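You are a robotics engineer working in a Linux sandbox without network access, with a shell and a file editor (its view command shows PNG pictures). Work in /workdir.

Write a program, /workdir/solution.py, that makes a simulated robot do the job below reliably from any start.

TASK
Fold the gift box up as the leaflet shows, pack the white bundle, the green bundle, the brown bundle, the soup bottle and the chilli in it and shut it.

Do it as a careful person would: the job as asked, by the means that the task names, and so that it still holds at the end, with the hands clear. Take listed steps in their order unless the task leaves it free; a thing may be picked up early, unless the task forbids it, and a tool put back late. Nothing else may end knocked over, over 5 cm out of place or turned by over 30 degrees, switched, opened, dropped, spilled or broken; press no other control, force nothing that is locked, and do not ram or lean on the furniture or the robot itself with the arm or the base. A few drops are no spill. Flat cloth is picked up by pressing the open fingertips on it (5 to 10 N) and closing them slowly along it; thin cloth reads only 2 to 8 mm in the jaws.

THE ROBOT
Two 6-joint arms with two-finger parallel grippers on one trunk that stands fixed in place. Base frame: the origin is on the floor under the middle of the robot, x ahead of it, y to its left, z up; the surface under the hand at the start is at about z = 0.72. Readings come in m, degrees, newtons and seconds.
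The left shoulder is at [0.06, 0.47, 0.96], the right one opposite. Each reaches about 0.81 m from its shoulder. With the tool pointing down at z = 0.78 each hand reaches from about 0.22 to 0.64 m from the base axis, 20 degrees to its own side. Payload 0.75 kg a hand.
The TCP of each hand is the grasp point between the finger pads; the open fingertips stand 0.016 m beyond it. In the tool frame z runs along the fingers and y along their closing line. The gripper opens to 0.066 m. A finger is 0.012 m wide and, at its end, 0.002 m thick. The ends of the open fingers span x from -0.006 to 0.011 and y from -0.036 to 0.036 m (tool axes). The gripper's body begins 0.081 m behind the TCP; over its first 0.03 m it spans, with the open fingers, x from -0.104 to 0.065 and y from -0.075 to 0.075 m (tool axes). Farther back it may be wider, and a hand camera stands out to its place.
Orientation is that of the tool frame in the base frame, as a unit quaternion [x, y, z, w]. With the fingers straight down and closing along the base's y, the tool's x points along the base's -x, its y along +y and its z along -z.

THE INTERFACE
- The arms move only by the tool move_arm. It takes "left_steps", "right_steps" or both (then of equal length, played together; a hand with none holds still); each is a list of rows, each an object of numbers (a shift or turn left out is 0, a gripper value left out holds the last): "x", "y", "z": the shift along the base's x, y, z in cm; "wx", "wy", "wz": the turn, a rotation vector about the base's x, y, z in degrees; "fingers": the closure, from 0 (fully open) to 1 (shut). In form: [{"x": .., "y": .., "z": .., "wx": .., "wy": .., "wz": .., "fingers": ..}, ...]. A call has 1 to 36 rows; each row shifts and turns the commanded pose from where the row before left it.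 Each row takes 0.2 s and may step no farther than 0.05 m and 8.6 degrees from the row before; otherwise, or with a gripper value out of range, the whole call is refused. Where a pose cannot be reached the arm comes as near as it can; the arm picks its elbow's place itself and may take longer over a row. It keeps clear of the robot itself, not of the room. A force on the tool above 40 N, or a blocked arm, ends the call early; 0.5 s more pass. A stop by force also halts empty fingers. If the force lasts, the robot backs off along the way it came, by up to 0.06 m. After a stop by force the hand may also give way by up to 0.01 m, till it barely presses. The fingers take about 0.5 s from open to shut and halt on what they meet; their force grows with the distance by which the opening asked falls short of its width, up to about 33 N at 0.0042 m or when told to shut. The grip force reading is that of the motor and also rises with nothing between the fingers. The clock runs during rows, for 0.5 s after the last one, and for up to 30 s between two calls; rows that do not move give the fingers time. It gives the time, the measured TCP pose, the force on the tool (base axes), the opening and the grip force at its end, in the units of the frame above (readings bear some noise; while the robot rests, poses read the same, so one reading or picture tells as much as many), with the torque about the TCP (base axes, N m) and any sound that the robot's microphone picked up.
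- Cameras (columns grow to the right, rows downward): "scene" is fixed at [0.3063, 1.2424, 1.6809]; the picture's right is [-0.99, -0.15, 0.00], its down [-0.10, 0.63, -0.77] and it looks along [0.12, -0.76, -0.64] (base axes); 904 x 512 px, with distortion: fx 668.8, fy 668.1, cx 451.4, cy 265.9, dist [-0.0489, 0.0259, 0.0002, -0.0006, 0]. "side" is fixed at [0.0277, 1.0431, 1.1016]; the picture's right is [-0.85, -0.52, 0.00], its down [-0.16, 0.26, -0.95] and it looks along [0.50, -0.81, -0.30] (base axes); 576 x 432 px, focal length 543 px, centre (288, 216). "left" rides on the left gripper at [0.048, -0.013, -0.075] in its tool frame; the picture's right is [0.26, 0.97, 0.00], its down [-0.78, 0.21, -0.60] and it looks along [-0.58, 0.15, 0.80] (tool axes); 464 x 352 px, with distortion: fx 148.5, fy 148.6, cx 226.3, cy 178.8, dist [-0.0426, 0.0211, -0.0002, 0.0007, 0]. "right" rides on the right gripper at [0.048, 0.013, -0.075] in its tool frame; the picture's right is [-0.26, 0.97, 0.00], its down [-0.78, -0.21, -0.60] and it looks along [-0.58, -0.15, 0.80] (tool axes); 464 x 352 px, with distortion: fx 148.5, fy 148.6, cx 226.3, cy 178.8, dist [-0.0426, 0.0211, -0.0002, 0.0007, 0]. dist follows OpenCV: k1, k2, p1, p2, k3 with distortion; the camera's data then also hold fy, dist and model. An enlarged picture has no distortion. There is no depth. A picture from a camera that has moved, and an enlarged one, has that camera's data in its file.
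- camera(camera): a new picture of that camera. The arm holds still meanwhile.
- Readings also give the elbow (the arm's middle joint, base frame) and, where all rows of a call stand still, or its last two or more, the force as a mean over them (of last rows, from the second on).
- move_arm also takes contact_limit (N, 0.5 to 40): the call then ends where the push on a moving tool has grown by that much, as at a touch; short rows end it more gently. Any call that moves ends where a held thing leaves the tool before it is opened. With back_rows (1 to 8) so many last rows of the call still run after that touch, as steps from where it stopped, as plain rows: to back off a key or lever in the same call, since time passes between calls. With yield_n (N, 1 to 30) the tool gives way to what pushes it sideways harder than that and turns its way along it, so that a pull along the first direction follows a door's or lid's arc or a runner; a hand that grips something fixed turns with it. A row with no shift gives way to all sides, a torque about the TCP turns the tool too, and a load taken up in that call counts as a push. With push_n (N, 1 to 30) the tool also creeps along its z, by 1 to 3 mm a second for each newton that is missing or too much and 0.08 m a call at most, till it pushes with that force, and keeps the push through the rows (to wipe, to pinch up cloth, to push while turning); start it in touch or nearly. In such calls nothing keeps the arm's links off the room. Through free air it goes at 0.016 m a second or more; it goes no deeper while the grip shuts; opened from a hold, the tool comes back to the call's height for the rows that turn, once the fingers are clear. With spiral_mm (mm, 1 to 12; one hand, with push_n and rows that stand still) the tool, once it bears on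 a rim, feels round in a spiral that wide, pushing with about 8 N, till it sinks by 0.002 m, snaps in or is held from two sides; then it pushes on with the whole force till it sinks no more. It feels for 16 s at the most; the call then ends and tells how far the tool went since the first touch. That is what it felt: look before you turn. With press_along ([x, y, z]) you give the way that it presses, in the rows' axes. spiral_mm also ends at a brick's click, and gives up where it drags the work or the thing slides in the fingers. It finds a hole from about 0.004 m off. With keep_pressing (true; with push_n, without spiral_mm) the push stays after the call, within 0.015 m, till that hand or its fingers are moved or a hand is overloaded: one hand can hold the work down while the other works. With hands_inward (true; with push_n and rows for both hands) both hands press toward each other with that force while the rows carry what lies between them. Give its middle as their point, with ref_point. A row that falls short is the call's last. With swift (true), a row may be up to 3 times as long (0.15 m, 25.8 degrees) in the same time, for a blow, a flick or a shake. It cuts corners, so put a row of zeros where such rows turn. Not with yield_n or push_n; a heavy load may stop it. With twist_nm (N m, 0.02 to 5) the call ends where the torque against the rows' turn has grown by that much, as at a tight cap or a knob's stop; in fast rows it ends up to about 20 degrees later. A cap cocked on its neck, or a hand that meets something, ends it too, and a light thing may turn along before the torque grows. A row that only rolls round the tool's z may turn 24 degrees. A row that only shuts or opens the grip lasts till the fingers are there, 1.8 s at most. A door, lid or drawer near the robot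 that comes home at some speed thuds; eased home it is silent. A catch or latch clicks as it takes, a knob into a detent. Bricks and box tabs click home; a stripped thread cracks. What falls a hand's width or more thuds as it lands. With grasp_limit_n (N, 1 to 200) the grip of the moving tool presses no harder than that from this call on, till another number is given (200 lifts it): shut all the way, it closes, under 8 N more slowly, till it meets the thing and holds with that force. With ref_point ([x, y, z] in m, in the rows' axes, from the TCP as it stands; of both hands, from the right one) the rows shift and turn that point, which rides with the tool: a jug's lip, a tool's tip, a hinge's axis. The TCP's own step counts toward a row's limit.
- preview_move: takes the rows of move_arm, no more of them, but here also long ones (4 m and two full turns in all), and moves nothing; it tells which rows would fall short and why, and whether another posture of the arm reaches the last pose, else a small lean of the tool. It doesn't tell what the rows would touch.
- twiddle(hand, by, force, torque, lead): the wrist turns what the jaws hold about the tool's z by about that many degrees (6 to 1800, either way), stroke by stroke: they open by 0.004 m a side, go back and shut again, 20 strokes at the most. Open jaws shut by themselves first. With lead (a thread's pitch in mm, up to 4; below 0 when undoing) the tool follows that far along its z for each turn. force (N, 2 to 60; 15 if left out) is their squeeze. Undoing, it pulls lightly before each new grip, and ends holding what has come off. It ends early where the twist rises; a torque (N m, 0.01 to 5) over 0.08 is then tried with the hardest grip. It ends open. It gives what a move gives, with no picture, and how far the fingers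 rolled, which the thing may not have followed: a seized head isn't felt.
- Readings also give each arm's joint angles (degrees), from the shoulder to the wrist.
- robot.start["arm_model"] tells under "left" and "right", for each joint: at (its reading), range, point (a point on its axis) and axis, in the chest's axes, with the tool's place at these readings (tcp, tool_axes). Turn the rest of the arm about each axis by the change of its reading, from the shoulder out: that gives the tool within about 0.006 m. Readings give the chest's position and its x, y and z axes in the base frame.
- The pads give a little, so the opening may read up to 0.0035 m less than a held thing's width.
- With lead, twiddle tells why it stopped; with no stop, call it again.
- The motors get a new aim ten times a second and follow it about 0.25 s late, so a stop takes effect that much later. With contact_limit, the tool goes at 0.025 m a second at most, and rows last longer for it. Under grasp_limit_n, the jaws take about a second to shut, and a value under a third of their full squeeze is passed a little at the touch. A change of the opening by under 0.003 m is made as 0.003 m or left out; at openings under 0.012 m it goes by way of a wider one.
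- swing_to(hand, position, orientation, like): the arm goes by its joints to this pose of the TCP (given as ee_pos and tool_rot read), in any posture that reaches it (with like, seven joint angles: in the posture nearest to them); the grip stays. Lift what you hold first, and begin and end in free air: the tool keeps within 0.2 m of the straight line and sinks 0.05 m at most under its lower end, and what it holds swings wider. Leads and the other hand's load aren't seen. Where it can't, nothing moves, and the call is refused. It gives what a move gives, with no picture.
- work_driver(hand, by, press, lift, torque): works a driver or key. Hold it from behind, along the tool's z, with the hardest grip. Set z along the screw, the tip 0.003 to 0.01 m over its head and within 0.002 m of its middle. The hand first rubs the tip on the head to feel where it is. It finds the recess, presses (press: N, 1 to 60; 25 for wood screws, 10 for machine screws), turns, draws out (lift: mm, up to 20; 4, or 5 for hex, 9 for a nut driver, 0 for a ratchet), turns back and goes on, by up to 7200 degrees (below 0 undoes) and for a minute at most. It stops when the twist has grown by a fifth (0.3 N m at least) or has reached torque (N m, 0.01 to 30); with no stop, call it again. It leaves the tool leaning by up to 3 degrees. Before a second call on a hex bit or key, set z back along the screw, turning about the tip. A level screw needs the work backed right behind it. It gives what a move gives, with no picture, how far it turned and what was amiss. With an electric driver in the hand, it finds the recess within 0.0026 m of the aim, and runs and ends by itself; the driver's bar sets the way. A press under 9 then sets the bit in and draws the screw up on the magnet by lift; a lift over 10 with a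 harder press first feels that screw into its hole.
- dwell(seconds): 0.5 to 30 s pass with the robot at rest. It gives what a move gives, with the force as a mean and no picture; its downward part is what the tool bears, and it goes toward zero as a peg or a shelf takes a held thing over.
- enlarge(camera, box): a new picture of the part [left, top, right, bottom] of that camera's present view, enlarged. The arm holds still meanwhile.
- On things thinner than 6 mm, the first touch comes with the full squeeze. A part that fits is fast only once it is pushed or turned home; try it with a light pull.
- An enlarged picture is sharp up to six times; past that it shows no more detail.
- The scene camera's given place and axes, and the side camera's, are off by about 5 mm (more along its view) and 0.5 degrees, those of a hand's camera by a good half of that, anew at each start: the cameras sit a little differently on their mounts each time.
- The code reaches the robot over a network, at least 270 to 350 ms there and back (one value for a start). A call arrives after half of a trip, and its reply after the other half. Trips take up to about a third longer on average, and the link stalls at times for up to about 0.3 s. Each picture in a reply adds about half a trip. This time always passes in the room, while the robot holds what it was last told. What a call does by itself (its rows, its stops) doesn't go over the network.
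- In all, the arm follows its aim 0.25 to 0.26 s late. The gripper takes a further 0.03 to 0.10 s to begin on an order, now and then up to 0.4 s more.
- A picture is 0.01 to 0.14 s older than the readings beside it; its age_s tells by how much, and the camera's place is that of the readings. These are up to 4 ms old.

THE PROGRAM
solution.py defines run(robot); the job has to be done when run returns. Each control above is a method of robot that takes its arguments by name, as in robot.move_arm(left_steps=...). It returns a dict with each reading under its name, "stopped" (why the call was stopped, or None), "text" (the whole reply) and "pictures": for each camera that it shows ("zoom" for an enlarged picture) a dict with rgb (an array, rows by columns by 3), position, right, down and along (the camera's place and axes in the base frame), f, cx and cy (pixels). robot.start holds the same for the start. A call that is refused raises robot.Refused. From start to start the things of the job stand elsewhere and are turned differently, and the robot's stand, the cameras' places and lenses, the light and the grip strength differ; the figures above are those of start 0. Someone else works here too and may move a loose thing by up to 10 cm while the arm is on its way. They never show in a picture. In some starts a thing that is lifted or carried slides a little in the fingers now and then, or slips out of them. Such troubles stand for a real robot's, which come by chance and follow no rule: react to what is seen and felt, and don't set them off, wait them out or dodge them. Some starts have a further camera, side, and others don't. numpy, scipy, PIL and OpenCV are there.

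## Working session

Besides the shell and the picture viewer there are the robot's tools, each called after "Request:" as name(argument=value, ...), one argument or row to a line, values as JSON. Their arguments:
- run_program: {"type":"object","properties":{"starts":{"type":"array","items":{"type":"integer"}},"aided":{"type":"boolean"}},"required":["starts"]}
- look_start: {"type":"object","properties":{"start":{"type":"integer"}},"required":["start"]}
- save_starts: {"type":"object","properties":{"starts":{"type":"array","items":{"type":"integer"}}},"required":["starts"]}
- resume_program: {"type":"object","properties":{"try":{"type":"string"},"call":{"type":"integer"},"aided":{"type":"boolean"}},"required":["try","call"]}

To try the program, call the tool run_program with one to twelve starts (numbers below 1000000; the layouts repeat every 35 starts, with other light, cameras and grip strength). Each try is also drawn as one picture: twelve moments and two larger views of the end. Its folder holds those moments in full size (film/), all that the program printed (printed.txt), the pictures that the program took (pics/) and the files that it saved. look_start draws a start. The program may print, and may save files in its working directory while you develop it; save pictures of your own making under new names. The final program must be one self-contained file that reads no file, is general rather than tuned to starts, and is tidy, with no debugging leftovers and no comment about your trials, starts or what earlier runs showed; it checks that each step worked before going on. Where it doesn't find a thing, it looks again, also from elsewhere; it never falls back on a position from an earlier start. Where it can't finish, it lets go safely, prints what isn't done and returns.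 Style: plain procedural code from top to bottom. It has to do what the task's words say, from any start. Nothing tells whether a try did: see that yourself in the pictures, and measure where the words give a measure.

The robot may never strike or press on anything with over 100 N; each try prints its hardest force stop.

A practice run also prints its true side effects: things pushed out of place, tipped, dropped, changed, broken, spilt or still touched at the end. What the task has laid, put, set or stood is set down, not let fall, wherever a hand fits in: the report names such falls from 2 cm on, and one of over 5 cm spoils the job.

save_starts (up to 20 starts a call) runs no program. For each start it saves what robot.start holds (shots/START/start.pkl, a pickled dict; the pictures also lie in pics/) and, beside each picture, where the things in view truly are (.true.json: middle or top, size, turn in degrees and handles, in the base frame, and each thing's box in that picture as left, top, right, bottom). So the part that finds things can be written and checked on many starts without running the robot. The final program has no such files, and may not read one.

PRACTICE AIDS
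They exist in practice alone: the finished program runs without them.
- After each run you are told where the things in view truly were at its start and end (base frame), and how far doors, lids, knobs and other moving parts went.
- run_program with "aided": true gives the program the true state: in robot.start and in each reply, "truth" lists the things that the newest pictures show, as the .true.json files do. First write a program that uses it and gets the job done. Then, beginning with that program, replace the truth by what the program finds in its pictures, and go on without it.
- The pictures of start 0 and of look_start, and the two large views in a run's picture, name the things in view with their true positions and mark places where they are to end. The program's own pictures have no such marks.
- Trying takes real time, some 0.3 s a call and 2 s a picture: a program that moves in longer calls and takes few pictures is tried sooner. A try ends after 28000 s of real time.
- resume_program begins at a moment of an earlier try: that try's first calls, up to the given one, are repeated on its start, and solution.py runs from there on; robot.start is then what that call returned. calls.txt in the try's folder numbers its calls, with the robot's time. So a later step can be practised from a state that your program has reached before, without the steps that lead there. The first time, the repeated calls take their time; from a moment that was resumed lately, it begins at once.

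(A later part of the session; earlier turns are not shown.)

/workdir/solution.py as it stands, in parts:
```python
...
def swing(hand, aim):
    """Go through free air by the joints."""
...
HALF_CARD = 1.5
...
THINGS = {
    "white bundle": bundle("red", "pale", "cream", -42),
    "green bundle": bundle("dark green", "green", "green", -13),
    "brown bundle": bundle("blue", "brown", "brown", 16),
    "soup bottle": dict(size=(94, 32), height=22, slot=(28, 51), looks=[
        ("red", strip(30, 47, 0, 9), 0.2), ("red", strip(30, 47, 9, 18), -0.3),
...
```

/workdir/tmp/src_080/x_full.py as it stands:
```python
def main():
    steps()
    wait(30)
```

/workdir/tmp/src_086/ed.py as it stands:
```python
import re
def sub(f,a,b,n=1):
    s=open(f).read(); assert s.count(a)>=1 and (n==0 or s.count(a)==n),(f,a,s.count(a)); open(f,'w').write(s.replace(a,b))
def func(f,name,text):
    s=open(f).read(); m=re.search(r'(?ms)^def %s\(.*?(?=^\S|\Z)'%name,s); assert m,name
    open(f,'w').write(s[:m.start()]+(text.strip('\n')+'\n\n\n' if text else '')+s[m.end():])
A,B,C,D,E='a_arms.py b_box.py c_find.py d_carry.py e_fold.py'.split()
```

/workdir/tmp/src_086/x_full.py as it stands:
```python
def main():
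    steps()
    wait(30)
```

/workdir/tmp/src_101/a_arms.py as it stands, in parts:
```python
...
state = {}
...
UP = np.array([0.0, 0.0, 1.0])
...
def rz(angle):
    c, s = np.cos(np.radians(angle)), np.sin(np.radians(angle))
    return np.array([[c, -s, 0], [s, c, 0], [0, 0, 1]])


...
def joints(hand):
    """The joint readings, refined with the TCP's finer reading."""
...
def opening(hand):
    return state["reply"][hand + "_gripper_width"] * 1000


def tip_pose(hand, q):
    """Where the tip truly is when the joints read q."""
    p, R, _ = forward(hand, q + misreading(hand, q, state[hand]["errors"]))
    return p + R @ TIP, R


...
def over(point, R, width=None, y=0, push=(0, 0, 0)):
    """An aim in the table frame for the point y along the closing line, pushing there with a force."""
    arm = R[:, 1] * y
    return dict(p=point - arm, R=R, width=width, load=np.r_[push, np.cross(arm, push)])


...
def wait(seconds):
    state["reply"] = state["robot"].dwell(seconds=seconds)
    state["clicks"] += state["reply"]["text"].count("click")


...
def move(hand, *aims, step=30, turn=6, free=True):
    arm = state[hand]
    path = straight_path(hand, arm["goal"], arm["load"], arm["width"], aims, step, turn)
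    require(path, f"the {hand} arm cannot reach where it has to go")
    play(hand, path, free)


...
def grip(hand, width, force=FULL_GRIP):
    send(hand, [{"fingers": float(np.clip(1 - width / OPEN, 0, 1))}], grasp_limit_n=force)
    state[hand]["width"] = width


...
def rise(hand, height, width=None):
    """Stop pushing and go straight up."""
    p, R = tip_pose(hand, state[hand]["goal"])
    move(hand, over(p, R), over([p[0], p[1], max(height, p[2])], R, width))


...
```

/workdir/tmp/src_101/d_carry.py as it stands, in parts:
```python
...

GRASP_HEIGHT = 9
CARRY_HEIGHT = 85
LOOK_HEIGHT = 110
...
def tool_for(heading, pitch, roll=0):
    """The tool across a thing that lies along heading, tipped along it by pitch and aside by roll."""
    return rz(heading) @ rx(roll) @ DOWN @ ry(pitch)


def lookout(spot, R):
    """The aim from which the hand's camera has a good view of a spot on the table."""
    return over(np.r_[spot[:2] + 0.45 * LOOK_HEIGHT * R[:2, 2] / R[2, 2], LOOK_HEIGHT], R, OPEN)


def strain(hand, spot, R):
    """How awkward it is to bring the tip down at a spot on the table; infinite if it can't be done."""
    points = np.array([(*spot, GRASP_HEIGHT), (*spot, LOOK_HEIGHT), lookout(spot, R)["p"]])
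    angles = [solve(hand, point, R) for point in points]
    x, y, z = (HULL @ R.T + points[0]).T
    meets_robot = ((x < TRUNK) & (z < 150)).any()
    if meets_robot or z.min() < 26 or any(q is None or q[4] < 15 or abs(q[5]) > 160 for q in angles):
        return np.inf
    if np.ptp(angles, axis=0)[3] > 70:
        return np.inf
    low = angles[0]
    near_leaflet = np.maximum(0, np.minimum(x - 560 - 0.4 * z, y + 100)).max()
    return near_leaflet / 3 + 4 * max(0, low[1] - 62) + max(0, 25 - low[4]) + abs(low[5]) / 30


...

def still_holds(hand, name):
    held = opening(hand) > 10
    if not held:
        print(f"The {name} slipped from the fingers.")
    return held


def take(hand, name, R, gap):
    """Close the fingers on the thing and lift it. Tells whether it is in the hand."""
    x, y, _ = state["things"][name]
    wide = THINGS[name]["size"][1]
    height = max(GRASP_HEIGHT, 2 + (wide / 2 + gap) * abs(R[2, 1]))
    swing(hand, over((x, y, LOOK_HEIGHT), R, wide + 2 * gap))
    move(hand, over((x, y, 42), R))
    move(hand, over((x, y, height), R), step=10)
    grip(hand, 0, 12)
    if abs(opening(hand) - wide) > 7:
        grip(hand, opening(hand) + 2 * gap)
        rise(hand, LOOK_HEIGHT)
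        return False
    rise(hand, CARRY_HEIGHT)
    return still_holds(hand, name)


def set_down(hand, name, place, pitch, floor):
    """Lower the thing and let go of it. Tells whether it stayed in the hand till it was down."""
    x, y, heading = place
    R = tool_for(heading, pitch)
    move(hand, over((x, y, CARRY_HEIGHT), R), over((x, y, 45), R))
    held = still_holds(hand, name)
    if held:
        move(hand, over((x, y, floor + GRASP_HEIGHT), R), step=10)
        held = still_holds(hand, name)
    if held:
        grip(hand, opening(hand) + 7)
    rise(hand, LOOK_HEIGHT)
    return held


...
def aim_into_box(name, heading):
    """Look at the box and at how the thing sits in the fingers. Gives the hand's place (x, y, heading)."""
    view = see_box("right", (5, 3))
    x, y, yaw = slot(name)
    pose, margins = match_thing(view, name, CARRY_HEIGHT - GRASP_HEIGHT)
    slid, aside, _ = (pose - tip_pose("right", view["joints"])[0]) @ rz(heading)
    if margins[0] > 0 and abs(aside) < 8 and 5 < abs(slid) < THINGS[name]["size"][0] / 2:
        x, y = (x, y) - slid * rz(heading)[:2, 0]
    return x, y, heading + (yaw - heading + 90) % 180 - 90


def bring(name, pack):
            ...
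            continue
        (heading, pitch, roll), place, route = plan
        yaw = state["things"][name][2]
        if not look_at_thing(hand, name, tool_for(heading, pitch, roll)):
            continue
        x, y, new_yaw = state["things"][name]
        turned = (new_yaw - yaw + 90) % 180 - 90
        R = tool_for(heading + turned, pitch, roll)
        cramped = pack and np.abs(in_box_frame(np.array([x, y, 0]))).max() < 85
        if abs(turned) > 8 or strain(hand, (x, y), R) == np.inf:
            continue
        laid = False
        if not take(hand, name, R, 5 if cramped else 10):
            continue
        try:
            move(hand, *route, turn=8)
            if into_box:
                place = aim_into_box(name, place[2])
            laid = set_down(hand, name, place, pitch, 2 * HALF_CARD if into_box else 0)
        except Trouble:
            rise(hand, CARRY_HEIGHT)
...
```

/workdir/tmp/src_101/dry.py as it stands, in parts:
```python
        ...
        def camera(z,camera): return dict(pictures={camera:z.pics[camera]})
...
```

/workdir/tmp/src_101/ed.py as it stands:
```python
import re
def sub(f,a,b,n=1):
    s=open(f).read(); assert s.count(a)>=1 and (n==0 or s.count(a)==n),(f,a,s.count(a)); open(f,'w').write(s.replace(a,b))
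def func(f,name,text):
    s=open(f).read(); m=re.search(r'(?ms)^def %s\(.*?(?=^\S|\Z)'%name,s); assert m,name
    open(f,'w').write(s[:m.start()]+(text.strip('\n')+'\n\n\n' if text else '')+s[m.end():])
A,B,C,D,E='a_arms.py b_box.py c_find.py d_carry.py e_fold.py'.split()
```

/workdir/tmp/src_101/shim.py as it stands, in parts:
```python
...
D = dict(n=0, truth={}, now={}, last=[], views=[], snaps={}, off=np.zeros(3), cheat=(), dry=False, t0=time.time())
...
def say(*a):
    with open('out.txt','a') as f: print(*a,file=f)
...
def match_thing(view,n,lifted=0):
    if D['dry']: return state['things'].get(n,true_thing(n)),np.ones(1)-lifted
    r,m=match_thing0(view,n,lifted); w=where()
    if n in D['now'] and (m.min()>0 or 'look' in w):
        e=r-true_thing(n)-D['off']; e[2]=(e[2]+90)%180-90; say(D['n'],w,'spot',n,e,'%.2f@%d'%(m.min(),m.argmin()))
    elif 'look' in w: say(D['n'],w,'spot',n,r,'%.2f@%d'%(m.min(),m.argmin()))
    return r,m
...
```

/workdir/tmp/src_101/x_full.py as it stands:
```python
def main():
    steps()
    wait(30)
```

```bash
cd /workdir && cat runs/103_start55006/out.txt | cut -c1-260
```

```text
['right_ee_pos: [0.3125, -0.5531, 0.819]', 'right_contact_force: [-0.2, 0.2, -3.6]', 'right_gripper_width: 0.0226', 'right_finger_force: 9.9']
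start 1602.4 [ 312.2 -549.9   83.3] 22.599999999999998 9.3 (array([ 312., -549.,   83.]), -90.0, 1) [401,-65,0,t0] To91 Ba30
heading -87.54799236957449 [  0.9   0.3 -57. ]
0.3 1604.8 [ 340.5 -399.6   86.6] 22.599999999999998 9.6 (array([ 341., -401.,   86.]), -64.0, 0) Fr90 In88 FFE90 Ba31
0.6 1607.2 [ 364.9 -249.8   83.4] 22.599999999999998 9.7 (array([ 365., -251.,   83.]), -37.0, 1) FS89 NS90
0.7 1608.7 [ 373.6 -199.7   83.3] 22.599999999999998 9.9 (array([ 374., -201.,   83.]), -29.0, 0) 
0.76 1610.2 [ 380.6 -171.6   83. ] 22.599999999999998 10.0 (array([ 381., -173.,   83.]), -23.0, 0) 
0.8 1611.6 [ 382.7 -151.4   84. ] 22.599999999999998 10.3 (array([ 383., -153.,   84.]), -20.0, 1) 
0.84 1612.9 [ 386.2 -129.4   83.6] 22.599999999999998 10.0 (array([ 387., -131.,   83.]), -16.0, 1) 
0.88 1614.2 [ 388.9 -108.9   84.5] 22.599999999999998 9.6 (array([ 390., -111.,   84.]), -13.0, 1) 
0.92 1615.6 [395.9 -91.5  82. ] 22.599999999999998 9.4 (array([397., -93.,  82.]), -9.0, 1) 
11 ! ['stopped in row 3 (right hand): the held thing left the tool; the commanded pose is now the measured one']
1 1619.1 [401.5 -49.9  84.7] 0.0 12.6 (array([407.,   1.,  14.]), 0.0, 26) Ba30
DONE 12 t1619 {'x': 401, 'y': -65, 'yaw': 0, 'Fr': 90, 'To': 91, 'In': 88, 'Ba': 30, 'FS': 89, 'FBE': 84, 'FFE': 90, 'NS': 90, 'NBE': 84}
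```

```bash
cd /workdir/src && cat > x_slip.py <<'E'
DEEPER=6
def main():
    r=state['robot']
    def log(tag):
        t=D['truth'].get('brown bundle'); p,R=tip_pose('right',joints('right'))
        say(tag,p,round(opening('right'),1),state['reply']['right_finger_force'],t and (np.array(t['centre'])*1000-[0,0,720]-p,t['yaw'],t.get('tilt')))
    r.camera(camera='scene'); wait(0.5); log('start')
    p,R=tip_pose('right',joints('right'))
    if DEEPER: move('right',over(p-DEEPER*UP,R),step=3); log('down')
    grip('right',0,12); log('gripped')
    rise('right',85-DEEPER); log('up')
    p,R=tip_pose('right',state['right']['goal'])
    h=np.degrees(np.arctan2(-R[0,1],R[1,1]))
    for s in (0.6,0.88,0.92,0.96,1):
        move('right',over(p+s*(np.array([401,-50,p[2]])-p),rz(-h*s)@R),turn=8); log(s)
    for z in (45,12-DEEPER):
        move('right',over(np.array([401,-50,z]),rz(-h)@R),step=10); log(z)
    if opening('right')>10: grip('right',opening('right')+7)
    rise('right',110)
E
./mk x_slip.py
```

```text
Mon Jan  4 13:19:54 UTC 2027
```

Request:
resume_program(
  try="102_start55006",
  call=667,
  aided=true,
)

```text
start 55006: the program ran to its end; ended at 1621 s after 14 calls; force stops 0; side effects: none; picture: runs/104_start55006/film.png
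truly, at the start (base frame, m): gift box middle [0.402, 0.144, 0.721], turned 0.0 degrees; white bundle middle [0.465, -0.148, 0.73], turned -171.0 degrees; gift box inside top [0.402, 0.146, 0.723], turned 0.0 degrees; green bundle middle [0.522, -0.049, 0.73], turned -162.0 degrees; brown bundle middle [0.437, -0.222, 0.73], turned -4.0 degrees; soup bottle middle [0.492, -0.289, 0.732], turned -177.0 degrees; chilli middle [0.613, -0.29, 0.733], turned 24.0 degrees; gift box front wall middle [0.402, 0.036, 0.721], turned to -0.0 degrees (shut 90.0, open 0.0); gift box wall top middle [0.402, 0.006, 0.721], turned to -0.0 degrees (shut 90.0, open 0.0); gift box left front ear middle [0.274, 0.037, 0.722], turned to -0.0 degrees (shut 90.0, open 0.0); gift box inner wall middle [0.402, -0.024, 0.721], turned to 0.0 degrees (shut 90.0, open 0.0); gift box left side middle [0.274, 0.144, 0.721], turned to -0.0 degrees (shut 90.0, open 0.0); gift box right front ear middle [0.53, 0.036, 0.721], turned to -0.0 degrees (shut 90.0, open 0.0); gift box right side middle [0.53, 0.144, 0.721], turned to 0.0 degrees (shut 90.0, open 0.0); gift box back wall middle [0.403, 0.252, 0.721], turned to -0.0 degrees (shut 90.0, open 0.0); gift box left back ear middle [0.275, 0.252, 0.721], turned to 0.0 degrees (shut 90.0, open 0.0)
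truly, at the end (base frame, m): gift box middle [0.401, -0.065, 0.721], turned 0.0 degrees; white bundle middle [0.402, -0.109, 0.733], turned -1.0 degrees; gift box inside top [0.401, -0.064, 0.723], turned 0.0 degrees; green bundle middle [0.398, -0.082, 0.733], turned 178.0 degrees; brown bundle middle [0.403, -0.05, 0.733], turned -2.0 degrees; soup bottle middle [0.372, -0.546, 0.732], turned -90.0 degrees; chilli middle [0.496, -0.545, 0.733], turned 146.0 degrees; gift box wall top middle [0.401, -0.144, 0.774], turned to 91.3 degrees (shut 90.0, open 0.0); gift box inner wall middle [0.401, -0.14, 0.748], turned to 87.9 degrees (shut 90.0, open 0.0); gift box front wall middle [0.401, -0.147, 0.748], turned to 89.5 degrees (shut 90.0, open 0.0); gift box right back ear middle [0.473, 0.016, 0.748], turned to 84.0 degrees (shut 90.0, open 0.0); gift box right side middle [0.503, -0.065, 0.748], turned to 89.3 degrees (shut 90.0, open 0.0); gift box left back ear middle [0.328, 0.016, 0.748], turned to 84.3 degrees (shut 90.0, open 0.0); gift box back wall middle [0.4, 0.039, 0.735], turned to 30.2 degrees (shut 90.0, open 0.0); gift box left side middle [0.299, -0.066, 0.748], turned to 89.5 degrees (shut 90.0, open 0.0); gift box right front ear middle [0.474, -0.143, 0.748], turned to 89.6 degrees (shut 90.0, open 0.0)
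truly, parts that move: gift box front wall turns from 90 (shut) to 0 (open) degrees: -0 at the start, -0.1 to 90.5 on the way, 89.5 at the end; gift box wall top turns from 90 (shut) to 0 (open) degrees: -0 at the start, -0.2 to 97.9 on the way, 91.3 at the end; gift box left front ear turns from 90 (shut) to 0 (open) degrees: -0 at the start, -72.1 to 154.3 on the way, 89.6 at the end; gift box inner wall turns from 90 (shut) to 0 (open) degrees: 0 at the start, 0 to 110.6 on the way, 87.9 at the end; gift box left side turns from 90 (shut) to 0 (open) degrees: -0 at the start, -0 to 158.9 on the way, 89.5 at the end; gift box right front ear turns from 90 (shut) to 0 (open) degrees: -0 at the start, -78.1 to 158.3 on the way, 89.6 at the end; gift box right side turns from 90 (shut) to 0 (open) degrees: 0 at the start, 0 to 160.8 on the way, 89.3 at the end; gift box back wall turns from 90 (shut) to 0 (open) degrees: -0 at the start, -0.9 to 70 on the way, 30.2 at the end
```

```bash
cd /workdir && cat runs/104_start55006/out.txt | cut -c1-200; cp tmp/final_101.py solution.py
```

```text
start [ 312.2 -548.2   10.2] 44.1 0.1 (array([-0.2,  1.2, -0.2]), -90.0, 0)
down [ 313.8 -548.2    3.4] 44.1 0.0 (array([-1.8,  1.2,  6.6]), -90.0, 0)
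4 main:8 R(-138 -623 3.1) e(3 0 -1) f(-1 0 4) w22.6 [401,-65,0,t0] Fr90 Ba30 Fl55 FBE84 FW94 NBE84 NFE90 NW94
gripped [ 315.2 -548.1    3.1] 22.6 9.7 (array([-0.2,  1.1,  6.9]), -89.0, 0)
up [ 310.9 -548.7   75.9] 22.6 9.8 (array([0.1, 0.7, 7.1]), -90.0, 0)
0.6 [ 364.  -250.7   78.3] 22.6 9.4 (array([ 0. , -1.3,  6.7]), -37.0, 0)
0.88 [ 388.  -108.1   81.3] 22.6 9.8 (array([ 1. , -1.9,  6.7]), -13.0, 0)
0.92 [394.1 -90.6  78.3] 22.6 9.7 (array([ 0.9, -1.4,  6.7]), -9.0, 0)
0.96 [397.6 -69.7  78.3] 22.6 9.7 (array([ 0.4, -2.3,  4.7]), -6.0, 0)
1 [401.4 -48.8  78.6] 22.6 9.5 (array([ 0.6, -2.2,  3.4]), -2.0, 0)
45 [404.7 -52.4  45.8] 22.6 9.8 (array([ 0.3, -1.6,  3.2]), -2.0, 1)
6 [402.6 -48.   10. ] 22.6 10.0 (array([ 0.4, -2. ,  3. ]), -2.0, 0)
13 main:16 R(-7 -132 6.5) e(2 3 0) f(0 0 0) w29.6 To91 In88 FS89 FFE90 NS90
DONE 14 t1621 {'x': 401, 'y': -65, 'yaw': 0, 'Fr': 90, 'To': 91, 'In': 88, 'Ba': 30, 'FS': 89, 'FBE': 84, 'FFE': 90, 'NS': 90, 'NBE': 84}
```

```bash
cd /workdir/src && python3 - <<'E'
from ed import *
sub(D,"GRASP_HEIGHT = 9\n","")
sub(D,'''def lookout(spot, R):''','''def grasp_height(R, width=0):
    """The tip's height at which the fingers just clear the table: a deep grasp keeps a thing that slides."""
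    return 3 + 8.5 * abs(R[2, 0]) + width / 2 * abs(R[2, 1])


def lookout(spot, R):''')
sub(D,"[(*spot, GRASP_HEIGHT), (*spot, LOOK_HEIGHT)","[(*spot, grasp_height(R)), (*spot, LOOK_HEIGHT)")
sub(D,"    height = max(GRASP_HEIGHT, 2 + (wide / 2 + gap) * abs(R[2, 1]))\n","")
sub(D,"    move(hand, over((x, y, height), R), step=10)\n    grip(hand, 0, 12)","    move(hand, over((x, y, grasp_height(R, wide + 2 * gap)), R), step=10)\n    grip(hand, 0, 12)")
sub(D,"floor + GRASP_HEIGHT), R)","floor + grasp_height(R)), R)")
sub(D,'''    pose, margins = match_thing(view, name, CARRY_HEIGHT - GRASP_HEIGHT)
    slid, aside, _ = (pose - tip_pose("right", view["joints"])[0]) @ rz(heading)
''','''    tip, R = tip_pose("right", view["joints"])
    pose, margins = match_thing(view, name, CARRY_HEIGHT - grasp_height(R))
    slid, aside, _ = (pose - tip) @ rz(heading)
''')
E
grep -n GRASP_HEIGHT [a-e]_*.py shim.py dry.py; sed -i 's/^DEEPER=6/DEEPER=17/; s/85-DEEPER/85/; s/12-DEEPER/6/' x_slip.py; ./mk x_slip.py
```

```text
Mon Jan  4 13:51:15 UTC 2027
```

Request:
resume_program(
  try="102_start55006",
  call=667,
  aided=true,
)

```text
start 55006: the program ran to its end; ended at 1601 s after 3 calls; force stops 1, the hardest at 45 N; side effects: none; picture: runs/105_start55006/film.png
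truly, at the start (base frame, m): gift box middle [0.402, 0.144, 0.721], turned 0.0 degrees; white bundle middle [0.465, -0.148, 0.73], turned -171.0 degrees; gift box inside top [0.402, 0.146, 0.723], turned 0.0 degrees; green bundle middle [0.522, -0.049, 0.73], turned -162.0 degrees; brown bundle middle [0.437, -0.222, 0.73], turned -4.0 degrees; soup bottle middle [0.492, -0.289, 0.732], turned -177.0 degrees; chilli middle [0.613, -0.29, 0.733], turned 24.0 degrees; gift box front wall middle [0.402, 0.036, 0.721], turned to -0.0 degrees (shut 90.0, open 0.0); gift box wall top middle [0.402, 0.006, 0.721], turned to -0.0 degrees (shut 90.0, open 0.0); gift box left front ear middle [0.274, 0.037, 0.722], turned to -0.0 degrees (shut 90.0, open 0.0); gift box inner wall middle [0.402, -0.024, 0.721], turned to 0.0 degrees (shut 90.0, open 0.0); gift box left side middle [0.274, 0.144, 0.721], turned to -0.0 degrees (shut 90.0, open 0.0); gift box right front ear middle [0.53, 0.036, 0.721], turned to -0.0 degrees (shut 90.0, open 0.0); gift box right side middle [0.53, 0.144, 0.721], turned to 0.0 degrees (shut 90.0, open 0.0); gift box back wall middle [0.403, 0.252, 0.721], turned to -0.0 degrees (shut 90.0, open 0.0); gift box left back ear middle [0.275, 0.252, 0.721], turned to 0.0 degrees (shut 90.0, open 0.0)
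truly, at the end (base frame, m): gift box middle [0.401, -0.065, 0.721], turned 0.0 degrees; white bundle middle [0.402, -0.108, 0.733], turned 0.0 degrees; gift box inside top [0.401, -0.064, 0.723], turned 0.0 degrees; green bundle middle [0.399, -0.077, 0.733], turned -180.0 degrees; brown bundle middle [0.312, -0.547, 0.73], turned -90.0 degrees; soup bottle middle [0.372, -0.546, 0.732], turned -90.0 degrees; chilli middle [0.496, -0.545, 0.733], turned 146.0 degrees; gift box lid flap middle [0.4, 0.197, 0.846], turned to 55.3 degrees (shut 90.0, open 0.0); gift box lid middle [0.4, 0.129, 0.786], turned to -0.5 degrees (shut 90.0, open 0.0); gift box left lid wing middle [0.304, 0.121, 0.806], turned to 93.8 degrees (shut 90.0, open 0.0); gift box right lid wing middle [0.495, 0.122, 0.806], turned to 94.4 degrees (shut 90.0, open 0.0); gift box back wall middle [0.4, 0.039, 0.735], turned to 30.2 degrees (shut 90.0, open 0.0); gift box left back ear middle [0.328, 0.015, 0.748], turned to 84.3 degrees (shut 90.0, open 0.0); gift box right back ear middle [0.473, 0.016, 0.748], turned to 84.0 degrees (shut 90.0, open 0.0); gift box front wall middle [0.401, -0.147, 0.748], turned to 89.5 degrees (shut 90.0, open 0.0); gift box wall top middle [0.401, -0.144, 0.774], turned to 91.3 degrees (shut 90.0, open 0.0)
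truly, parts that move: gift box front wall turns from 90 (shut) to 0 (open) degrees: -0 at the start, -0 to 89.5 on the way, 89.5 at the end; gift box wall top turns from 90 (shut) to 0 (open) degrees: -0 at the start, -0 to 91.3 on the way, 91.3 at the end; gift box left front ear turns from 90 (shut) to 0 (open) degrees: -0 at the start, -0 to -0 on the way, -0 at the end; gift box inner wall turns from 90 (shut) to 0 (open) degrees: 0 at the start, 0 to 0 on the way, 0 at the end; gift box left side turns from 90 (shut) to 0 (open) degrees: -0 at the start, -0 to -0 on the way, -0 at the end; gift box right front ear turns from 90 (shut) to 0 (open) degrees: -0 at the start, -0 to -0 on the way, -0 at the end; gift box right side turns from 90 (shut) to 0 (open) degrees: 0 at the start, 0 to 0 on the way, 0 at the end; gift box back wall turns from 90 (shut) to 0 (open) degrees: -0 at the start, -0 to 30.2 on the way, 30.2 at the end
```

```bash
cd /workdir && cat runs/105_start55006/out.txt | cut -c1-130; cd src; ./mk x_full.py; P=TROUBLE timeout 550 python3 dry.py $(seq 0 34) 2>&1 | cut -c1-70 | tail -45; cp ../tmp/final_101.py ../solution.py
```

```text
start [ 312.2 -548.2   10.2] 44.1 0.1 (array([-0.2,  1.2, -0.2]), -90.0, 0)
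3 ! ['stopped in row 7 (right hand): the force on the tool passed its limit at 45 N (the readings are from after the stop); the co
FAIL 3 Trouble('the right arm was stopped on its way') move:309 play:1699 play:280 require:32 [401,-65,0,t0] Fr90 To91 Ba30 Fl55 F
13 DONE 681 t1441 {'x': 381, 'y': 266, 'yaw': 14, 'Fr': 0, 'To': 0, 'I

14 DONE 687 t1460 {'x': 360, 'y': 316, 'yaw': 21, 'Fr': 0, 'To': 0, 'I

15 DONE 640 t1355 {'x': 420, 'y': 267, 'yaw': 4, 'Fr': 0, 'To': 0, 'In

16 DONE 684 t1456 {'x': 383, 'y': 340, 'yaw': 12, 'Fr': 0, 'To': 0, 'I

17 DONE 669 t1415 {'x': 376, 'y': 231, 'yaw': 26, 'Fr': 0, 'To': 0, 'I

18 DONE 654 t1388 {'x': 366, 'y': 159, 'yaw': 23, 'Fr': 0, 'To': 0, 'I

19 DONE 682 t1444 {'x': 350, 'y': 230, 'yaw': 16, 'Fr': 0, 'To': 0, 'I

20 DONE 687 t1459 {'x': 375, 'y': 244, 'yaw': -28, 'Fr': 0, 'To': 0, '

21 DONE 663 t1391 {'x': 402, 'y': 144, 'yaw': 0, 'Fr': 0, 'To': 0, 'In

22 DONE 688 t1459 {'x': 405, 'y': 254, 'yaw': -19, 'Fr': 0, 'To': 0, '

23 DONE 647 t1370 {'x': 374, 'y': 226, 'yaw': 8, 'Fr': 0, 'To': 0, 'In

24 DONE 671 t1418 {'x': 332, 'y': 299, 'yaw': 10, 'Fr': 0, 'To': 0, 'I

25 DONE 688 t1462 {'x': 394, 'y': 221, 'yaw': 31, 'Fr': 0, 'To': 0, 'I

26 DONE 723 t1543 {'x': 378, 'y': 389, 'yaw': 34, 'Fr': 0, 'To': 0, 'I

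27 DONE 656 t1383 {'x': 355, 'y': 122, 'yaw': 13, 'Fr': 0, 'To': 0, 'I

28 DONE 664 t1401 {'x': 407, 'y': 265, 'yaw': 8, 'Fr': 0, 'To': 0, 'In

29 DONE 664 t1399 {'x': 355, 'y': 148, 'yaw': -4, 'Fr': 0, 'To': 0, 'I

30 DONE 672 t1423 {'x': 344, 'y': 232, 'yaw': -7, 'Fr': 0, 'To': 0, 'I

31 DONE 707 t1505 {'x': 377, 'y': 340, 'yaw': 23, 'Fr': 0, 'To': 0, 'I
Traceback (most recent call last):
  File "/workdir/src/dry.py", line 30, in <module>
    G['calibrate']=cal; G['lid_is_down0']=G['lid_is_down']; G['lid_is_
                                                                      
  File "/workdir/src/dry.py", line 8, in __init__
    z.start=pickle.load(open(f'/workdir/shots/{s}/start.pkl','rb')); z
                        ~~~~^^^^^^^^^^^^^^^^^^^^^^^^^^^^^^^^^^^^^^
FileNotFoundError: [Errno 2] No such file or directory: '/workdir/shot
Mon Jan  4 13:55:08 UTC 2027
```

```bash
cd /workdir/src && cat > x_touch.py <<'E'
def main():
    p,R=tip_pose('right',joints('right'))
    z=lambda:round(tip_pose('right',joints('right'))[0][2],1)
    def touch(x,y,R,goal,step):
        rise('right',60); move('right',over((x,y,60),R)); move('right',over((x,y,42),R)); move('right',over((x,y,11),R),step=10); a=z()
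        try: move('right',over((x,y,goal),R),step=step); s=''
        except Trouble: s='STOP'
        say((x,y),'goal',goal,'step',step,'z',a,z(),state['reply']['right_contact_force'][2],s)
    for goal,step in ((4,2),(0,2),(-2,2),(-4,2),(-4,1)): touch(312,-548,R,goal,step)
    grip('right',0,12); grip('right',44)
    for x,y in ((312,-400),(450,-430),(560,-400),(560,-250),(300,-250)):
        for goal in (4,-3): touch(x,y,tool_for(-45,0),goal,1.5)
    rise('right',60)
E
./mk x_touch.py; grep -n "def hold(" -A 12 e_fold.py; grep -n "def feel_table\|def touch" -A 14 e_fold.py | head -30
```

```text
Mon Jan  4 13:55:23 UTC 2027
11:def hold(hand, spot, R, width, force=20):
12-    """Press the fingertips on flat card."""
13-    hover(hand, (*spot, 120), R, OPEN)
14-    move(hand, at((*spot, 70), R, width), at((*spot, 15), R))
15-    work(hand, at((*spot, 3), R), step=3)
16-    press(hand, force)
17-    require(finger(hand)[2] < 16, f"the {hand} hand did not get down to the card")
18-
19-
20-def drag(hand, poses, pull):
21-    """Pull the box through these poses (x, y, yaw) under the pressing fingertips, and let go."""
22-    point, R = finger(hand), tip_pose(hand, joints(hand))[1]
23-    for pose in poses + poses[-1:]:
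```

Request:
resume_program(
  try="102_start55006",
  call=667,
  aided=true,
)

```text
start 55006: the program ran to its end; ended at 1745 s after 78 calls; force stops 0; side effects: none; picture: runs/106_start55006/film.png
truly, at the start (base frame, m): gift box middle [0.402, 0.144, 0.721], turned 0.0 degrees; white bundle middle [0.465, -0.148, 0.73], turned -171.0 degrees; gift box inside top [0.402, 0.146, 0.723], turned 0.0 degrees; green bundle middle [0.522, -0.049, 0.73], turned -162.0 degrees; brown bundle middle [0.437, -0.222, 0.73], turned -4.0 degrees; soup bottle middle [0.492, -0.289, 0.732], turned -177.0 degrees; chilli middle [0.613, -0.29, 0.733], turned 24.0 degrees; gift box front wall middle [0.402, 0.036, 0.721], turned to -0.0 degrees (shut 90.0, open 0.0); gift box wall top middle [0.402, 0.006, 0.721], turned to -0.0 degrees (shut 90.0, open 0.0); gift box left front ear middle [0.274, 0.037, 0.722], turned to -0.0 degrees (shut 90.0, open 0.0); gift box inner wall middle [0.402, -0.024, 0.721], turned to 0.0 degrees (shut 90.0, open 0.0); gift box left side middle [0.274, 0.144, 0.721], turned to -0.0 degrees (shut 90.0, open 0.0); gift box right front ear middle [0.53, 0.036, 0.721], turned to -0.0 degrees (shut 90.0, open 0.0); gift box right side middle [0.53, 0.144, 0.721], turned to 0.0 degrees (shut 90.0, open 0.0); gift box back wall middle [0.403, 0.252, 0.721], turned to -0.0 degrees (shut 90.0, open 0.0); gift box left back ear middle [0.275, 0.252, 0.721], turned to 0.0 degrees (shut 90.0, open 0.0)
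truly, at the end (base frame, m): gift box middle [0.401, -0.065, 0.721], turned 0.0 degrees; white bundle middle [0.402, -0.108, 0.733], turned 0.0 degrees; gift box inside top [0.401, -0.064, 0.723], turned 0.0 degrees; green bundle middle [0.399, -0.077, 0.733], turned -180.0 degrees; brown bundle middle [0.312, -0.547, 0.73], turned -90.0 degrees; soup bottle middle [0.372, -0.546, 0.732], turned -90.0 degrees; chilli middle [0.496, -0.545, 0.733], turned 146.0 degrees; gift box wall top middle [0.401, -0.144, 0.774], turned to 91.3 degrees (shut 90.0, open 0.0); gift box front wall middle [0.401, -0.147, 0.748], turned to 89.5 degrees (shut 90.0, open 0.0); gift box lid flap middle [0.4, 0.197, 0.846], turned to 55.3 degrees (shut 90.0, open 0.0); gift box left side middle [0.299, -0.066, 0.748], turned to 89.5 degrees (shut 90.0, open 0.0); gift box lid middle [0.4, 0.129, 0.786], turned to -0.5 degrees (shut 90.0, open 0.0); gift box left lid wing middle [0.304, 0.121, 0.806], turned to 93.8 degrees (shut 90.0, open 0.0); gift box left back ear middle [0.328, 0.015, 0.748], turned to 84.3 degrees (shut 90.0, open 0.0); gift box right side middle [0.503, -0.065, 0.748], turned to 89.3 degrees (shut 90.0, open 0.0); gift box right lid wing middle [0.495, 0.122, 0.806], turned to 94.4 degrees (shut 90.0, open 0.0)
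truly, parts that move: gift box front wall turns from 90 (shut) to 0 (open) degrees: -0 at the start, -0 to 89.5 on the way, 89.5 at the end; gift box wall top turns from 90 (shut) to 0 (open) degrees: -0 at the start, -0 to 91.3 on the way, 91.3 at the end; gift box left front ear turns from 90 (shut) to 0 (open) degrees: -0 at the start, -0 to -0 on the way, -0 at the end; gift box inner wall turns from 90 (shut) to 0 (open) degrees: 0 at the start, 0 to 0 on the way, 0 at the end; gift box left side turns from 90 (shut) to 0 (open) degrees: -0 at the start, -0 to 89.5 on the way, 89.5 at the end; gift box right front ear turns from 90 (shut) to 0 (open) degrees: -0 at the start, -0 to -0 on the way, -0 at the end; gift box right side turns from 90 (shut) to 0 (open) degrees: 0 at the start, 0 to 89.3 on the way, 89.3 at the end; gift box back wall turns from 90 (shut) to 0 (open) degrees: -0 at the start, -0 to 30.2 on the way, 30.2 at the end
```

```bash
cd /workdir && cat runs/106_start55006/out.txt | cut -c1-110; cp tmp/final_101.py solution.py
```

```text
(312, -548) goal 4 step 2 z 10.2 3.8 0.8 
(312, -548) goal 0 step 2 z 11.0 0.4 9.0 
(312, -548) goal -2 step 2 z 10.4 0.6 15.1 
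(312, -548) goal -4 step 2 z 10.6 -0.0 29.0 
(312, -548) goal -4 step 1 z 11.4 0.2 23.3 
26 main:9 R(-142 -622 -0.1) e(-1 2 4) f(3 -1 -18) w41.8 [401,-65,0,t0] Fr90 To91 Ba30 Fl55 FBE84 FW94 NBE84 NW
27 main:9 R(-140 -622 0.1) e(0 1 4) f(3 -2 -18) w45.2 
(312, -400) goal 4 step 1.5 z 11.7 4.9 1.5 
(312, -400) goal -3 step 1.5 z 11.4 0.8 14.5 
(450, -430) goal 4 step 1.5 z 12.3 3.8 0.7 
(450, -430) goal -3 step 1.5 z 11.0 0.8 7.8 
(560, -400) goal 4 step 1.5 z 11.9 6.6 1.3 
(560, -400) goal -3 step 1.5 z 10.3 0.6 5.9 
(560, -250) goal 4 step 1.5 z 10.3 6.0 1.4 
(560, -250) goal -3 step 1.5 z 11.2 0.8 6.0 
(300, -250) goal 4 step 1.5 z 11.2 5.1 1.4 
(300, -250) goal -3 step 1.5 z 10.8 0.9 13.0 
DONE 78 t1745 {'x': 401, 'y': -65, 'yaw': 0, 'Fr': 90, 'To': 91, 'Li': 0, 'Fl': 55, 'FS': 89, 'FW': 94, 'NS': 
```

```bash
cd /workdir/src && python3 - <<'E'
import glob,re,numpy as np
Z=[float(m.group(1)) for f in glob.glob("../runs/0[789]*/out.txt") for l in open(f) if (m:=re.search(r" hold:\d+ [LR]\(\S+ \S+ (\S+)\) e\(.*\) f\(\S+ \S+ -[12]\d\)",l))]
print(len(Z),np.percentile(Z,[0,1,10,50,90,99]).round(1))
from ed import *
sub(D,'''def still_holds(hand, name):''','''def ease_down(hand, x, y, z, R):
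    """Go down to this height, the last of the way slowly."""
    move(hand, over((x, y, z + 8), R), step=10)
    move(hand, over((x, y, z), R), step=2)


def still_holds(hand, name):''')
sub(D,'''    wide = THINGS[name]["size"][1]
    swing(''','''    wide = THINGS[name]["size"][1]
    height = grasp_height(R, wide + 2 * gap)
    swing(''')
sub(D,'''    move(hand, over((x, y, grasp_height(R, wide + 2 * gap)), R), step=10)
    grip(hand, 0, 12)
''','''    ease_down(hand, x, y, height, R)
    grip(hand, 0, 12)
    if opening(hand) > wide + 2:  # the fingertips may be dragging on what the thing lies on
        rise(hand, height + 4)
        wait(1)
''')
sub(D,"        move(hand, over((x, y, floor + grasp_height(R)), R), step=10)\n","        ease_down(hand, x, y, floor + grasp_height(R), R)\n")
sub(D,"def take(hand, name, R, gap):","def take(hand, name, R, in_box):")
sub(D,"    height = grasp_height(R, wide + 2 * gap)\n","    gap, floor = (5, 2 * HALF_CARD) if in_box else (10, 0)\n    height = floor + grasp_height(R, wide + 2 * gap)\n")
sub(D,"cramped = pack and","in_box = pack and")
sub(D,"take(hand, name, R, 5 if cramped else 10)","take(hand, name, R, in_box)")
E
sed -n '/^def ease_down/,/^def make_room/p' d_carry.py; ./mk x_full.py; P=TROUBLE timeout 550 python3 dry.py $(seq 0 31) 2>&1 | grep -o "DONE\|FAIL.*\|TROUBLE.*\|Error.*" | cut -c1-100 | sort | uniq -c; ./mk; awk 'length>120' ../solution.py | wc -l; md5sum ../solution.py; cp ../solution.py ../tmp/final_107.py; cp -r . ../tmp/src_107
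python3 - <<'E'
L=[21,1,3,6,8,2,29,26,11,30,34,14]
print([next(s for s in range(60000+1000*i,61000+1000*i) if s%35==l) for i,l in enumerate(L)])
E
```

```text
661 [0.6 2.1 3.4 5.  6.7 8.1]
def ease_down(hand, x, y, z, R):
    """Go down to this height, the last of the way slowly."""
    move(hand, over((x, y, z + 8), R), step=10)
    move(hand, over((x, y, z), R), step=2)


def still_holds(hand, name):
    held = opening(hand) > 10
    if not held:
        print(f"The {name} slipped from the fingers.")
    return held


def take(hand, name, R, in_box):
    """Close the fingers on the thing and lift it. Tells whether it is in the hand."""
    x, y, _ = state["things"][name]
    wide = THINGS[name]["size"][1]
    gap, floor = (5, 2 * HALF_CARD) if in_box else (10, 0)
    height = floor + grasp_height(R, wide + 2 * gap)
    swing(hand, over((x, y, LOOK_HEIGHT), R, wide + 2 * gap))
    move(hand, over((x, y, 42), R))
    ease_down(hand, x, y, height, R)
    grip(hand, 0, 12)
    if opening(hand) > wide + 2:  # the fingertips may be dragging on what the thing lies on
        rise(hand, height + 4)
        wait(1)
    if abs(opening(hand) - wide) > 7:
        grip(hand, opening(hand) + 2 * gap)
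        rise(hand, LOOK_HEIGHT)
        return False
    rise(hand, CARRY_HEIGHT)
    return still_holds(hand, name)


def set_down(hand, name, place, pitch, floor):
    """Lower the thing and let go of it. Tells whether it stayed in the hand till it was down."""
    x, y, heading = place
    R = tool_for(heading, pitch)
    move(hand, over((x, y, CARRY_HEIGHT), R), over((x, y, 45), R))
    held = still_holds(hand, name)
    if held:
        ease_down(hand, x, y, floor + grasp_height(R), R)
        held = still_holds(hand, name)
    if held:
        grip(hand, opening(hand) + 7)
    rise(hand, LOOK_HEIGHT)
    return held


def make_room(hand):
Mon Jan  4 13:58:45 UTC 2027
     32 DONE
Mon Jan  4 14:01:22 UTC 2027
0
3bbe0c35cadaff8bb70aa108e3d6611f  ../solution.py
[60011, 61006, 62023, 63006, 64023, 65032, 66004, 67016, 68016, 69015, 70034, 71029]
```

Request:
run_program(
  starts=[60011,61006,62023,63006,64023,65032,66004,67016,68016,69015,70034,71029],
)

```text
start 60011: the program ran to its end; ended at 1763 s after 752 calls; force stops 0; side effects: none; picture: runs/107_start60011/film.png
truly, at the start (base frame, m): gift box middle [0.402, 0.144, 0.721], turned 0.0 degrees; white bundle middle [0.465, -0.148, 0.73], turned -171.0 degrees; gift box inside top [0.402, 0.146, 0.723], turned 0.0 degrees; green bundle middle [0.522, -0.049, 0.73], turned -162.0 degrees; brown bundle middle [0.437, -0.222, 0.73], turned -4.0 degrees; soup bottle middle [0.492, -0.289, 0.732], turned -177.0 degrees; chilli middle [0.613, -0.29, 0.733], turned 24.0 degrees; gift box front wall middle [0.402, 0.036, 0.721], turned to -0.0 degrees (shut 90.0, open 0.0); gift box left front ear middle [0.274, 0.037, 0.722], turned to -0.0 degrees (shut 90.0, open 0.0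); gift box wall top middle [0.402, 0.006, 0.721], turned to -0.0 degrees (shut 90.0, open 0.0); gift box inner wall middle [0.402, -0.024, 0.721], turned to 0.0 degrees (shut 90.0, open 0.0); gift box left side middle [0.274, 0.144, 0.721], turned to -0.0 degrees (shut 90.0, open 0.0); gift box right front ear middle [0.53, 0.036, 0.721], turned to -0.0 degrees (shut 90.0, open 0.0); gift box back wall middle [0.403, 0.252, 0.721], turned to -0.0 degrees (shut 90.0, open 0.0); gift box left back ear middle [0.275, 0.252, 0.721], turned to 0.0 degrees (shut 90.0, open 0.0); gift box right side middle [0.53, 0.144, 0.721], turned to 0.0 degrees (shut 90.0, open 0.0)
truly, at the end (base frame, m): gift box middle [0.4, -0.059, 0.721], turned 1.0 degrees; white bundle middle [0.4, -0.112, 0.733], turned 0.0 degrees; gift box inside top [0.4, -0.057, 0.723], turned 1.0 degrees; green bundle middle [0.399, -0.078, 0.733], turned -180.0 degrees; brown bundle middle [0.397, -0.049, 0.733], turned -1.0 degrees; soup bottle middle [0.432, -0.012, 0.735], turned 0.0 degrees; chilli middle [0.348, -0.008, 0.736], turned 59.0 degrees; gift box wall top middle [0.401, -0.137, 0.775], turned to 88.1 degrees (shut 90.0, open 0.0); gift box front wall middle [0.401, -0.141, 0.748], turned to 89.5 degrees (shut 90.0, open 0.0); gift box left front ear middle [0.329, -0.138, 0.748], turned to 89.6 degrees (shut 90.0, open 0.0); gift box inner wall middle [0.401, -0.134, 0.749], turned to 91.1 degrees (shut 90.0, open 0.0); gift box lid flap middle [0.401, -0.13, 0.746], turned to 88.0 degrees (shut 90.0, open 0.0); gift box right front ear middle [0.474, -0.137, 0.748], turned to 89.6 degrees (shut 90.0, open 0.0); gift box lid middle [0.4, -0.054, 0.771], turned to 92.2 degrees (shut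 90.0, open 0.0); gift box left lid wing middle [0.304, -0.057, 0.751], turned to 92.9 degrees (shut 90.0, open 0.0); gift box left side middle [0.299, -0.06, 0.748], turned to 89.5 degrees (shut 90.0, open 0.0)
truly, parts that move: gift box front wall turns from 90 (shut) to 0 (open) degrees: -0 at the start, -0.1 to 90.5 on the way, 89.5 at the end; gift box left front ear turns from 90 (shut) to 0 (open) degrees: -0 at the start, -69.6 to 157.3 on the way, 89.6 at the end; gift box wall top turns from 90 (shut) to 0 (open) degrees: -0 at the start, -0.3 to 96.8 on the way, 88.1 at the end; gift box inner wall turns from 90 (shut) to 0 (open) degrees: 0 at the start, 0 to 109.2 on the way, 91.1 at the end; gift box left side turns from 90 (shut) to 0 (open) degrees: -0 at the start, -0 to 158.1 on the way, 89.5 at the end; gift box right front ear turns from 90 (shut) to 0 (open) degrees: -0 at the start, -77.2 to 154.9 on the way, 89.6 at the end; gift box back wall turns from 90 (shut) to 0 (open) degrees: -0 at the start, -0.4 to 90.5 on the way, 90.2 at the end; gift box left back ear turns from 90 (shut) to 0 (open) degrees: 0 at the start, -69.6 to 156.4 on the way, 89.8 at the end
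The box is folded, packed and shut.

start 61006: the program ran to its end; ended at 1905 s after 814 calls; force stops 0; side effects: none; picture: runs/107_start61006/film.png
truly, at the start (base frame, m): gift box middle [0.391, 0.119, 0.721], turned 34.0 degrees; white bundle middle [0.344, -0.133, 0.73], turned -35.0 degrees; gift box inside top [0.39, 0.12, 0.723], turned 34.0 degrees; green bundle middle [0.52, -0.347, 0.73], turned 162.0 degrees; brown bundle middle [0.356, -0.35, 0.73], turned -126.0 degrees; soup bottle middle [0.595, -0.113, 0.732], turned -170.0 degrees; chilli middle [0.611, -0.191, 0.733], turned -2.0 degrees; gift box left side middle [0.285, 0.046, 0.721], turned to 0.0 degrees (shut 90.0, open 0.0); gift box left front ear middle [0.346, -0.042, 0.721], turned to -0.0 degrees (shut 90.0, open 0.0); gift box front wall middle [0.452, 0.029, 0.721], turned to -0.0 degrees (shut 90.0, open 0.0); gift box wall top middle [0.469, 0.005, 0.721], turned to -0.0 degrees (shut 90.0, open 0.0); gift box inner wall middle [0.486, -0.02, 0.721], turned to -0.0 degrees (shut 90.0, open 0.0); gift box left back ear middle [0.225, 0.135, 0.721], turned to 0.0 degrees (shut 90.0, open 0.0); gift box back wall middle [0.33, 0.208, 0.721], turned to -0.0 degrees (shut 90.0, open 0.0); gift box right side middle [0.497, 0.191, 0.721], turned to 0.0 degrees (shut 90.0, open 0.0); gift box right front ear middle [0.557, 0.102, 0.721], turned to -0.0 degrees (shut 90.0, open 0.0)
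truly, at the end (base frame, m): gift box middle [0.401, -0.061, 0.721], turned -3.0 degrees; white bundle middle [0.401, -0.114, 0.733], turned -5.0 degrees; gift box inside top [0.401, -0.059, 0.723], turned -3.0 degrees; green bundle middle [0.401, -0.08, 0.733], turned 177.0 degrees; brown bundle middle [0.398, -0.05, 0.733], turned -4.0 degrees; soup bottle middle [0.433, -0.014, 0.735], turned 177.0 degrees; chilli middle [0.351, -0.007, 0.736], turned 147.0 degrees; gift box wall top middle [0.397, -0.139, 0.775], turned to 88.2 degrees (shut 90.0, open 0.0); gift box front wall middle [0.397, -0.142, 0.748], turned to 89.5 degrees (shut 90.0, open 0.0); gift box left front ear middle [0.325, -0.135, 0.748], turned to 89.6 degrees (shut 90.0, open 0.0); gift box inner wall middle [0.397, -0.135, 0.749], turned to 91.0 degrees (shut 90.0, open 0.0); gift box lid flap middle [0.397, -0.131, 0.746], turned to 86.1 degrees (shut 90.0, open 0.0); gift box right front ear middle [0.469, -0.142, 0.748], turned to 89.6 degrees (shut 90.0, open 0.0); gift box lid middle [0.401, -0.054, 0.771], turned to 93.8 degrees (shut 90.0, open 0.0); gift box left side middle [0.299, -0.056, 0.748], turned to 89.6 degrees (shut 90.0, open 0.0); gift box left lid wing middle [0.304, -0.052, 0.751], turned to 91.0 degrees (shut 90.0, open 0.0)
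truly, parts that move: gift box left side turns from 90 (shut) to 0 (open) degrees: 0 at the start, 0 to 157.6 on the way, 89.6 at the end; gift box left front ear turns from 90 (shut) to 0 (open) degrees: -0 at the start, -67.8 to 156.5 on the way, 89.6 at the end; gift box front wall turns from 90 (shut) to 0 (open) degrees: -0 at the start, -0.1 to 90.5 on the way, 89.5 at the end; gift box wall top turns from 90 (shut) to 0 (open) degrees: -0 at the start, -0 to 97.6 on the way, 88.2 at the end; gift box inner wall turns from 90 (shut) to 0 (open) degrees: -0 at the start, -0 to 110.6 on the way, 91 at the end; gift box left back ear turns from 90 (shut) to 0 (open) degrees: 0 at the start, -67.8 to 158.1 on the way, 89.5 at the end; gift box back wall turns from 90 (shut) to 0 (open) degrees: -0 at the start, -1.4 to 90.5 on the way, 88.6 at the end; gift box right side turns from 90 (shut) to 0 (open) degrees: 0 at the start, 0 to 160.6 on the way, 89.6 at the end
The box is folded, packed and shut.

start 62023: the program ran to its end; ended at 1866 s after 816 calls; force stops 0; side effects: none; picture: runs/107_start62023/film.png
truly, at the start (base frame, m): gift box middle [0.444, 0.152, 0.721], turned 18.0 degrees; white bundle middle [0.369, -0.107, 0.73], turned 6.0 degrees; gift box inside top [0.444, 0.153, 0.723], turned 18.0 degrees; green bundle middle [0.426, -0.221, 0.73], turned 30.0 degrees; brown bundle middle [0.512, -0.363, 0.73], turned 178.0 degrees; soup bottle middle [0.59, -0.063, 0.732], turned -156.0 degrees; chilli middle [0.703, -0.207, 0.733], turned 43.0 degrees; gift box left side middle [0.322, 0.113, 0.721], turned to 0.0 degrees (shut 90.0, open 0.0); gift box left front ear middle [0.354, 0.011, 0.721], turned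 to -0.0 degrees (shut 90.0, open 0.0); gift box left back ear middle [0.29, 0.216, 0.721], turned to 0.0 degrees (shut 90.0, open 0.0); gift box front wall middle [0.477, 0.049, 0.721], turned to -0.0 degrees (shut 90.0, open 0.0); gift box wall top middle [0.486, 0.02, 0.721], turned to -0.0 degrees (shut 90.0, open 0.0); gift box inner wall middle [0.495, -0.008, 0.721], turned to -0.0 degrees (shut 90.0, open 0.0); gift box back wall middle [0.411, 0.255, 0.721], turned to -0.0 degrees (shut 90.0, open 0.0); gift box left lid wing middle [0.267, 0.321, 0.721], turned to 0.0 degrees (shut 90.0, open 0.0)
truly, at the end (base frame, m): gift box middle [0.401, -0.056, 0.721], turned 1.0 degrees; white bundle middle [0.402, -0.112, 0.733], turned -179.0 degrees; gift box inside top [0.401, -0.054, 0.723], turned 1.0 degrees; green bundle middle [0.4, -0.076, 0.733], turned -180.0 degrees; brown bundle middle [0.399, -0.051, 0.733], turned -180.0 degrees; soup bottle middle [0.426, -0.01, 0.735], turned 1.0 degrees; chilli middle [0.347, -0.004, 0.736], turned 10.0 degrees; gift box wall top middle [0.402, -0.134, 0.775], turned to 88.7 degrees (shut 90.0, open 0.0); gift box front wall middle [0.402, -0.138, 0.748], turned to 89.5 degrees (shut 90.0, open 0.0); gift box left front ear middle [0.33, -0.135, 0.748], turned to 89.6 degrees (shut 90.0, open 0.0); gift box lid flap middle [0.402, -0.126, 0.754], turned to 87.8 degrees (shut 90.0, open 0.0); gift box inner wall middle [0.402, -0.13, 0.749], turned to 90.5 degrees (shut 90.0, open 0.0); gift box right front ear middle [0.475, -0.133, 0.748], turned to 89.6 degrees (shut 90.0, open 0.0); gift box lid middle [0.401, -0.049, 0.775], turned to 91.9 degrees (shut 90.0, open 0.0); gift box left lid wing middle [0.306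, -0.054, 0.755], turned to 95.2 degrees (shut 90.0, open 0.0); gift box left side middle [0.299, -0.058, 0.748], turned to 89.5 degrees (shut 90.0, open 0.0)
truly, parts that move: gift box left side turns from 90 (shut) to 0 (open) degrees: 0 at the start, 0 to 157.8 on the way, 89.5 at the end; gift box left front ear turns from 90 (shut) to 0 (open) degrees: -0 at the start, -68.6 to 154.7 on the way, 89.6 at the end; gift box left back ear turns from 90 (shut) to 0 (open) degrees: 0 at the start, -68.5 to 155.5 on the way, 89.5 at the end; gift box front wall turns from 90 (shut) to 0 (open) degrees: -0 at the start, -0.1 to 90.5 on the way, 89.5 at the end; gift box wall top turns from 90 (shut) to 0 (open) degrees: -0 at the start, -0.1 to 97.8 on the way, 88.7 at the end; gift box inner wall turns from 90 (shut) to 0 (open) degrees: -0 at the start, -0 to 109.3 on the way, 90.5 at the end; gift box back wall turns from 90 (shut) to 0 (open) degrees: -0 at the start, -0.6 to 90.5 on the way, 87.6 at the end; gift box left lid wing turns from 90 (shut) to 0 (open) degrees: 0 at the start, 0 to 172 on the way, 95.2 at the end
The box is folded, packed and shut.

start 63006: the program ran to its end; ended at 2090 s after 922 calls; force stops 0; side effects: none; picture: runs/107_start63006/film.png
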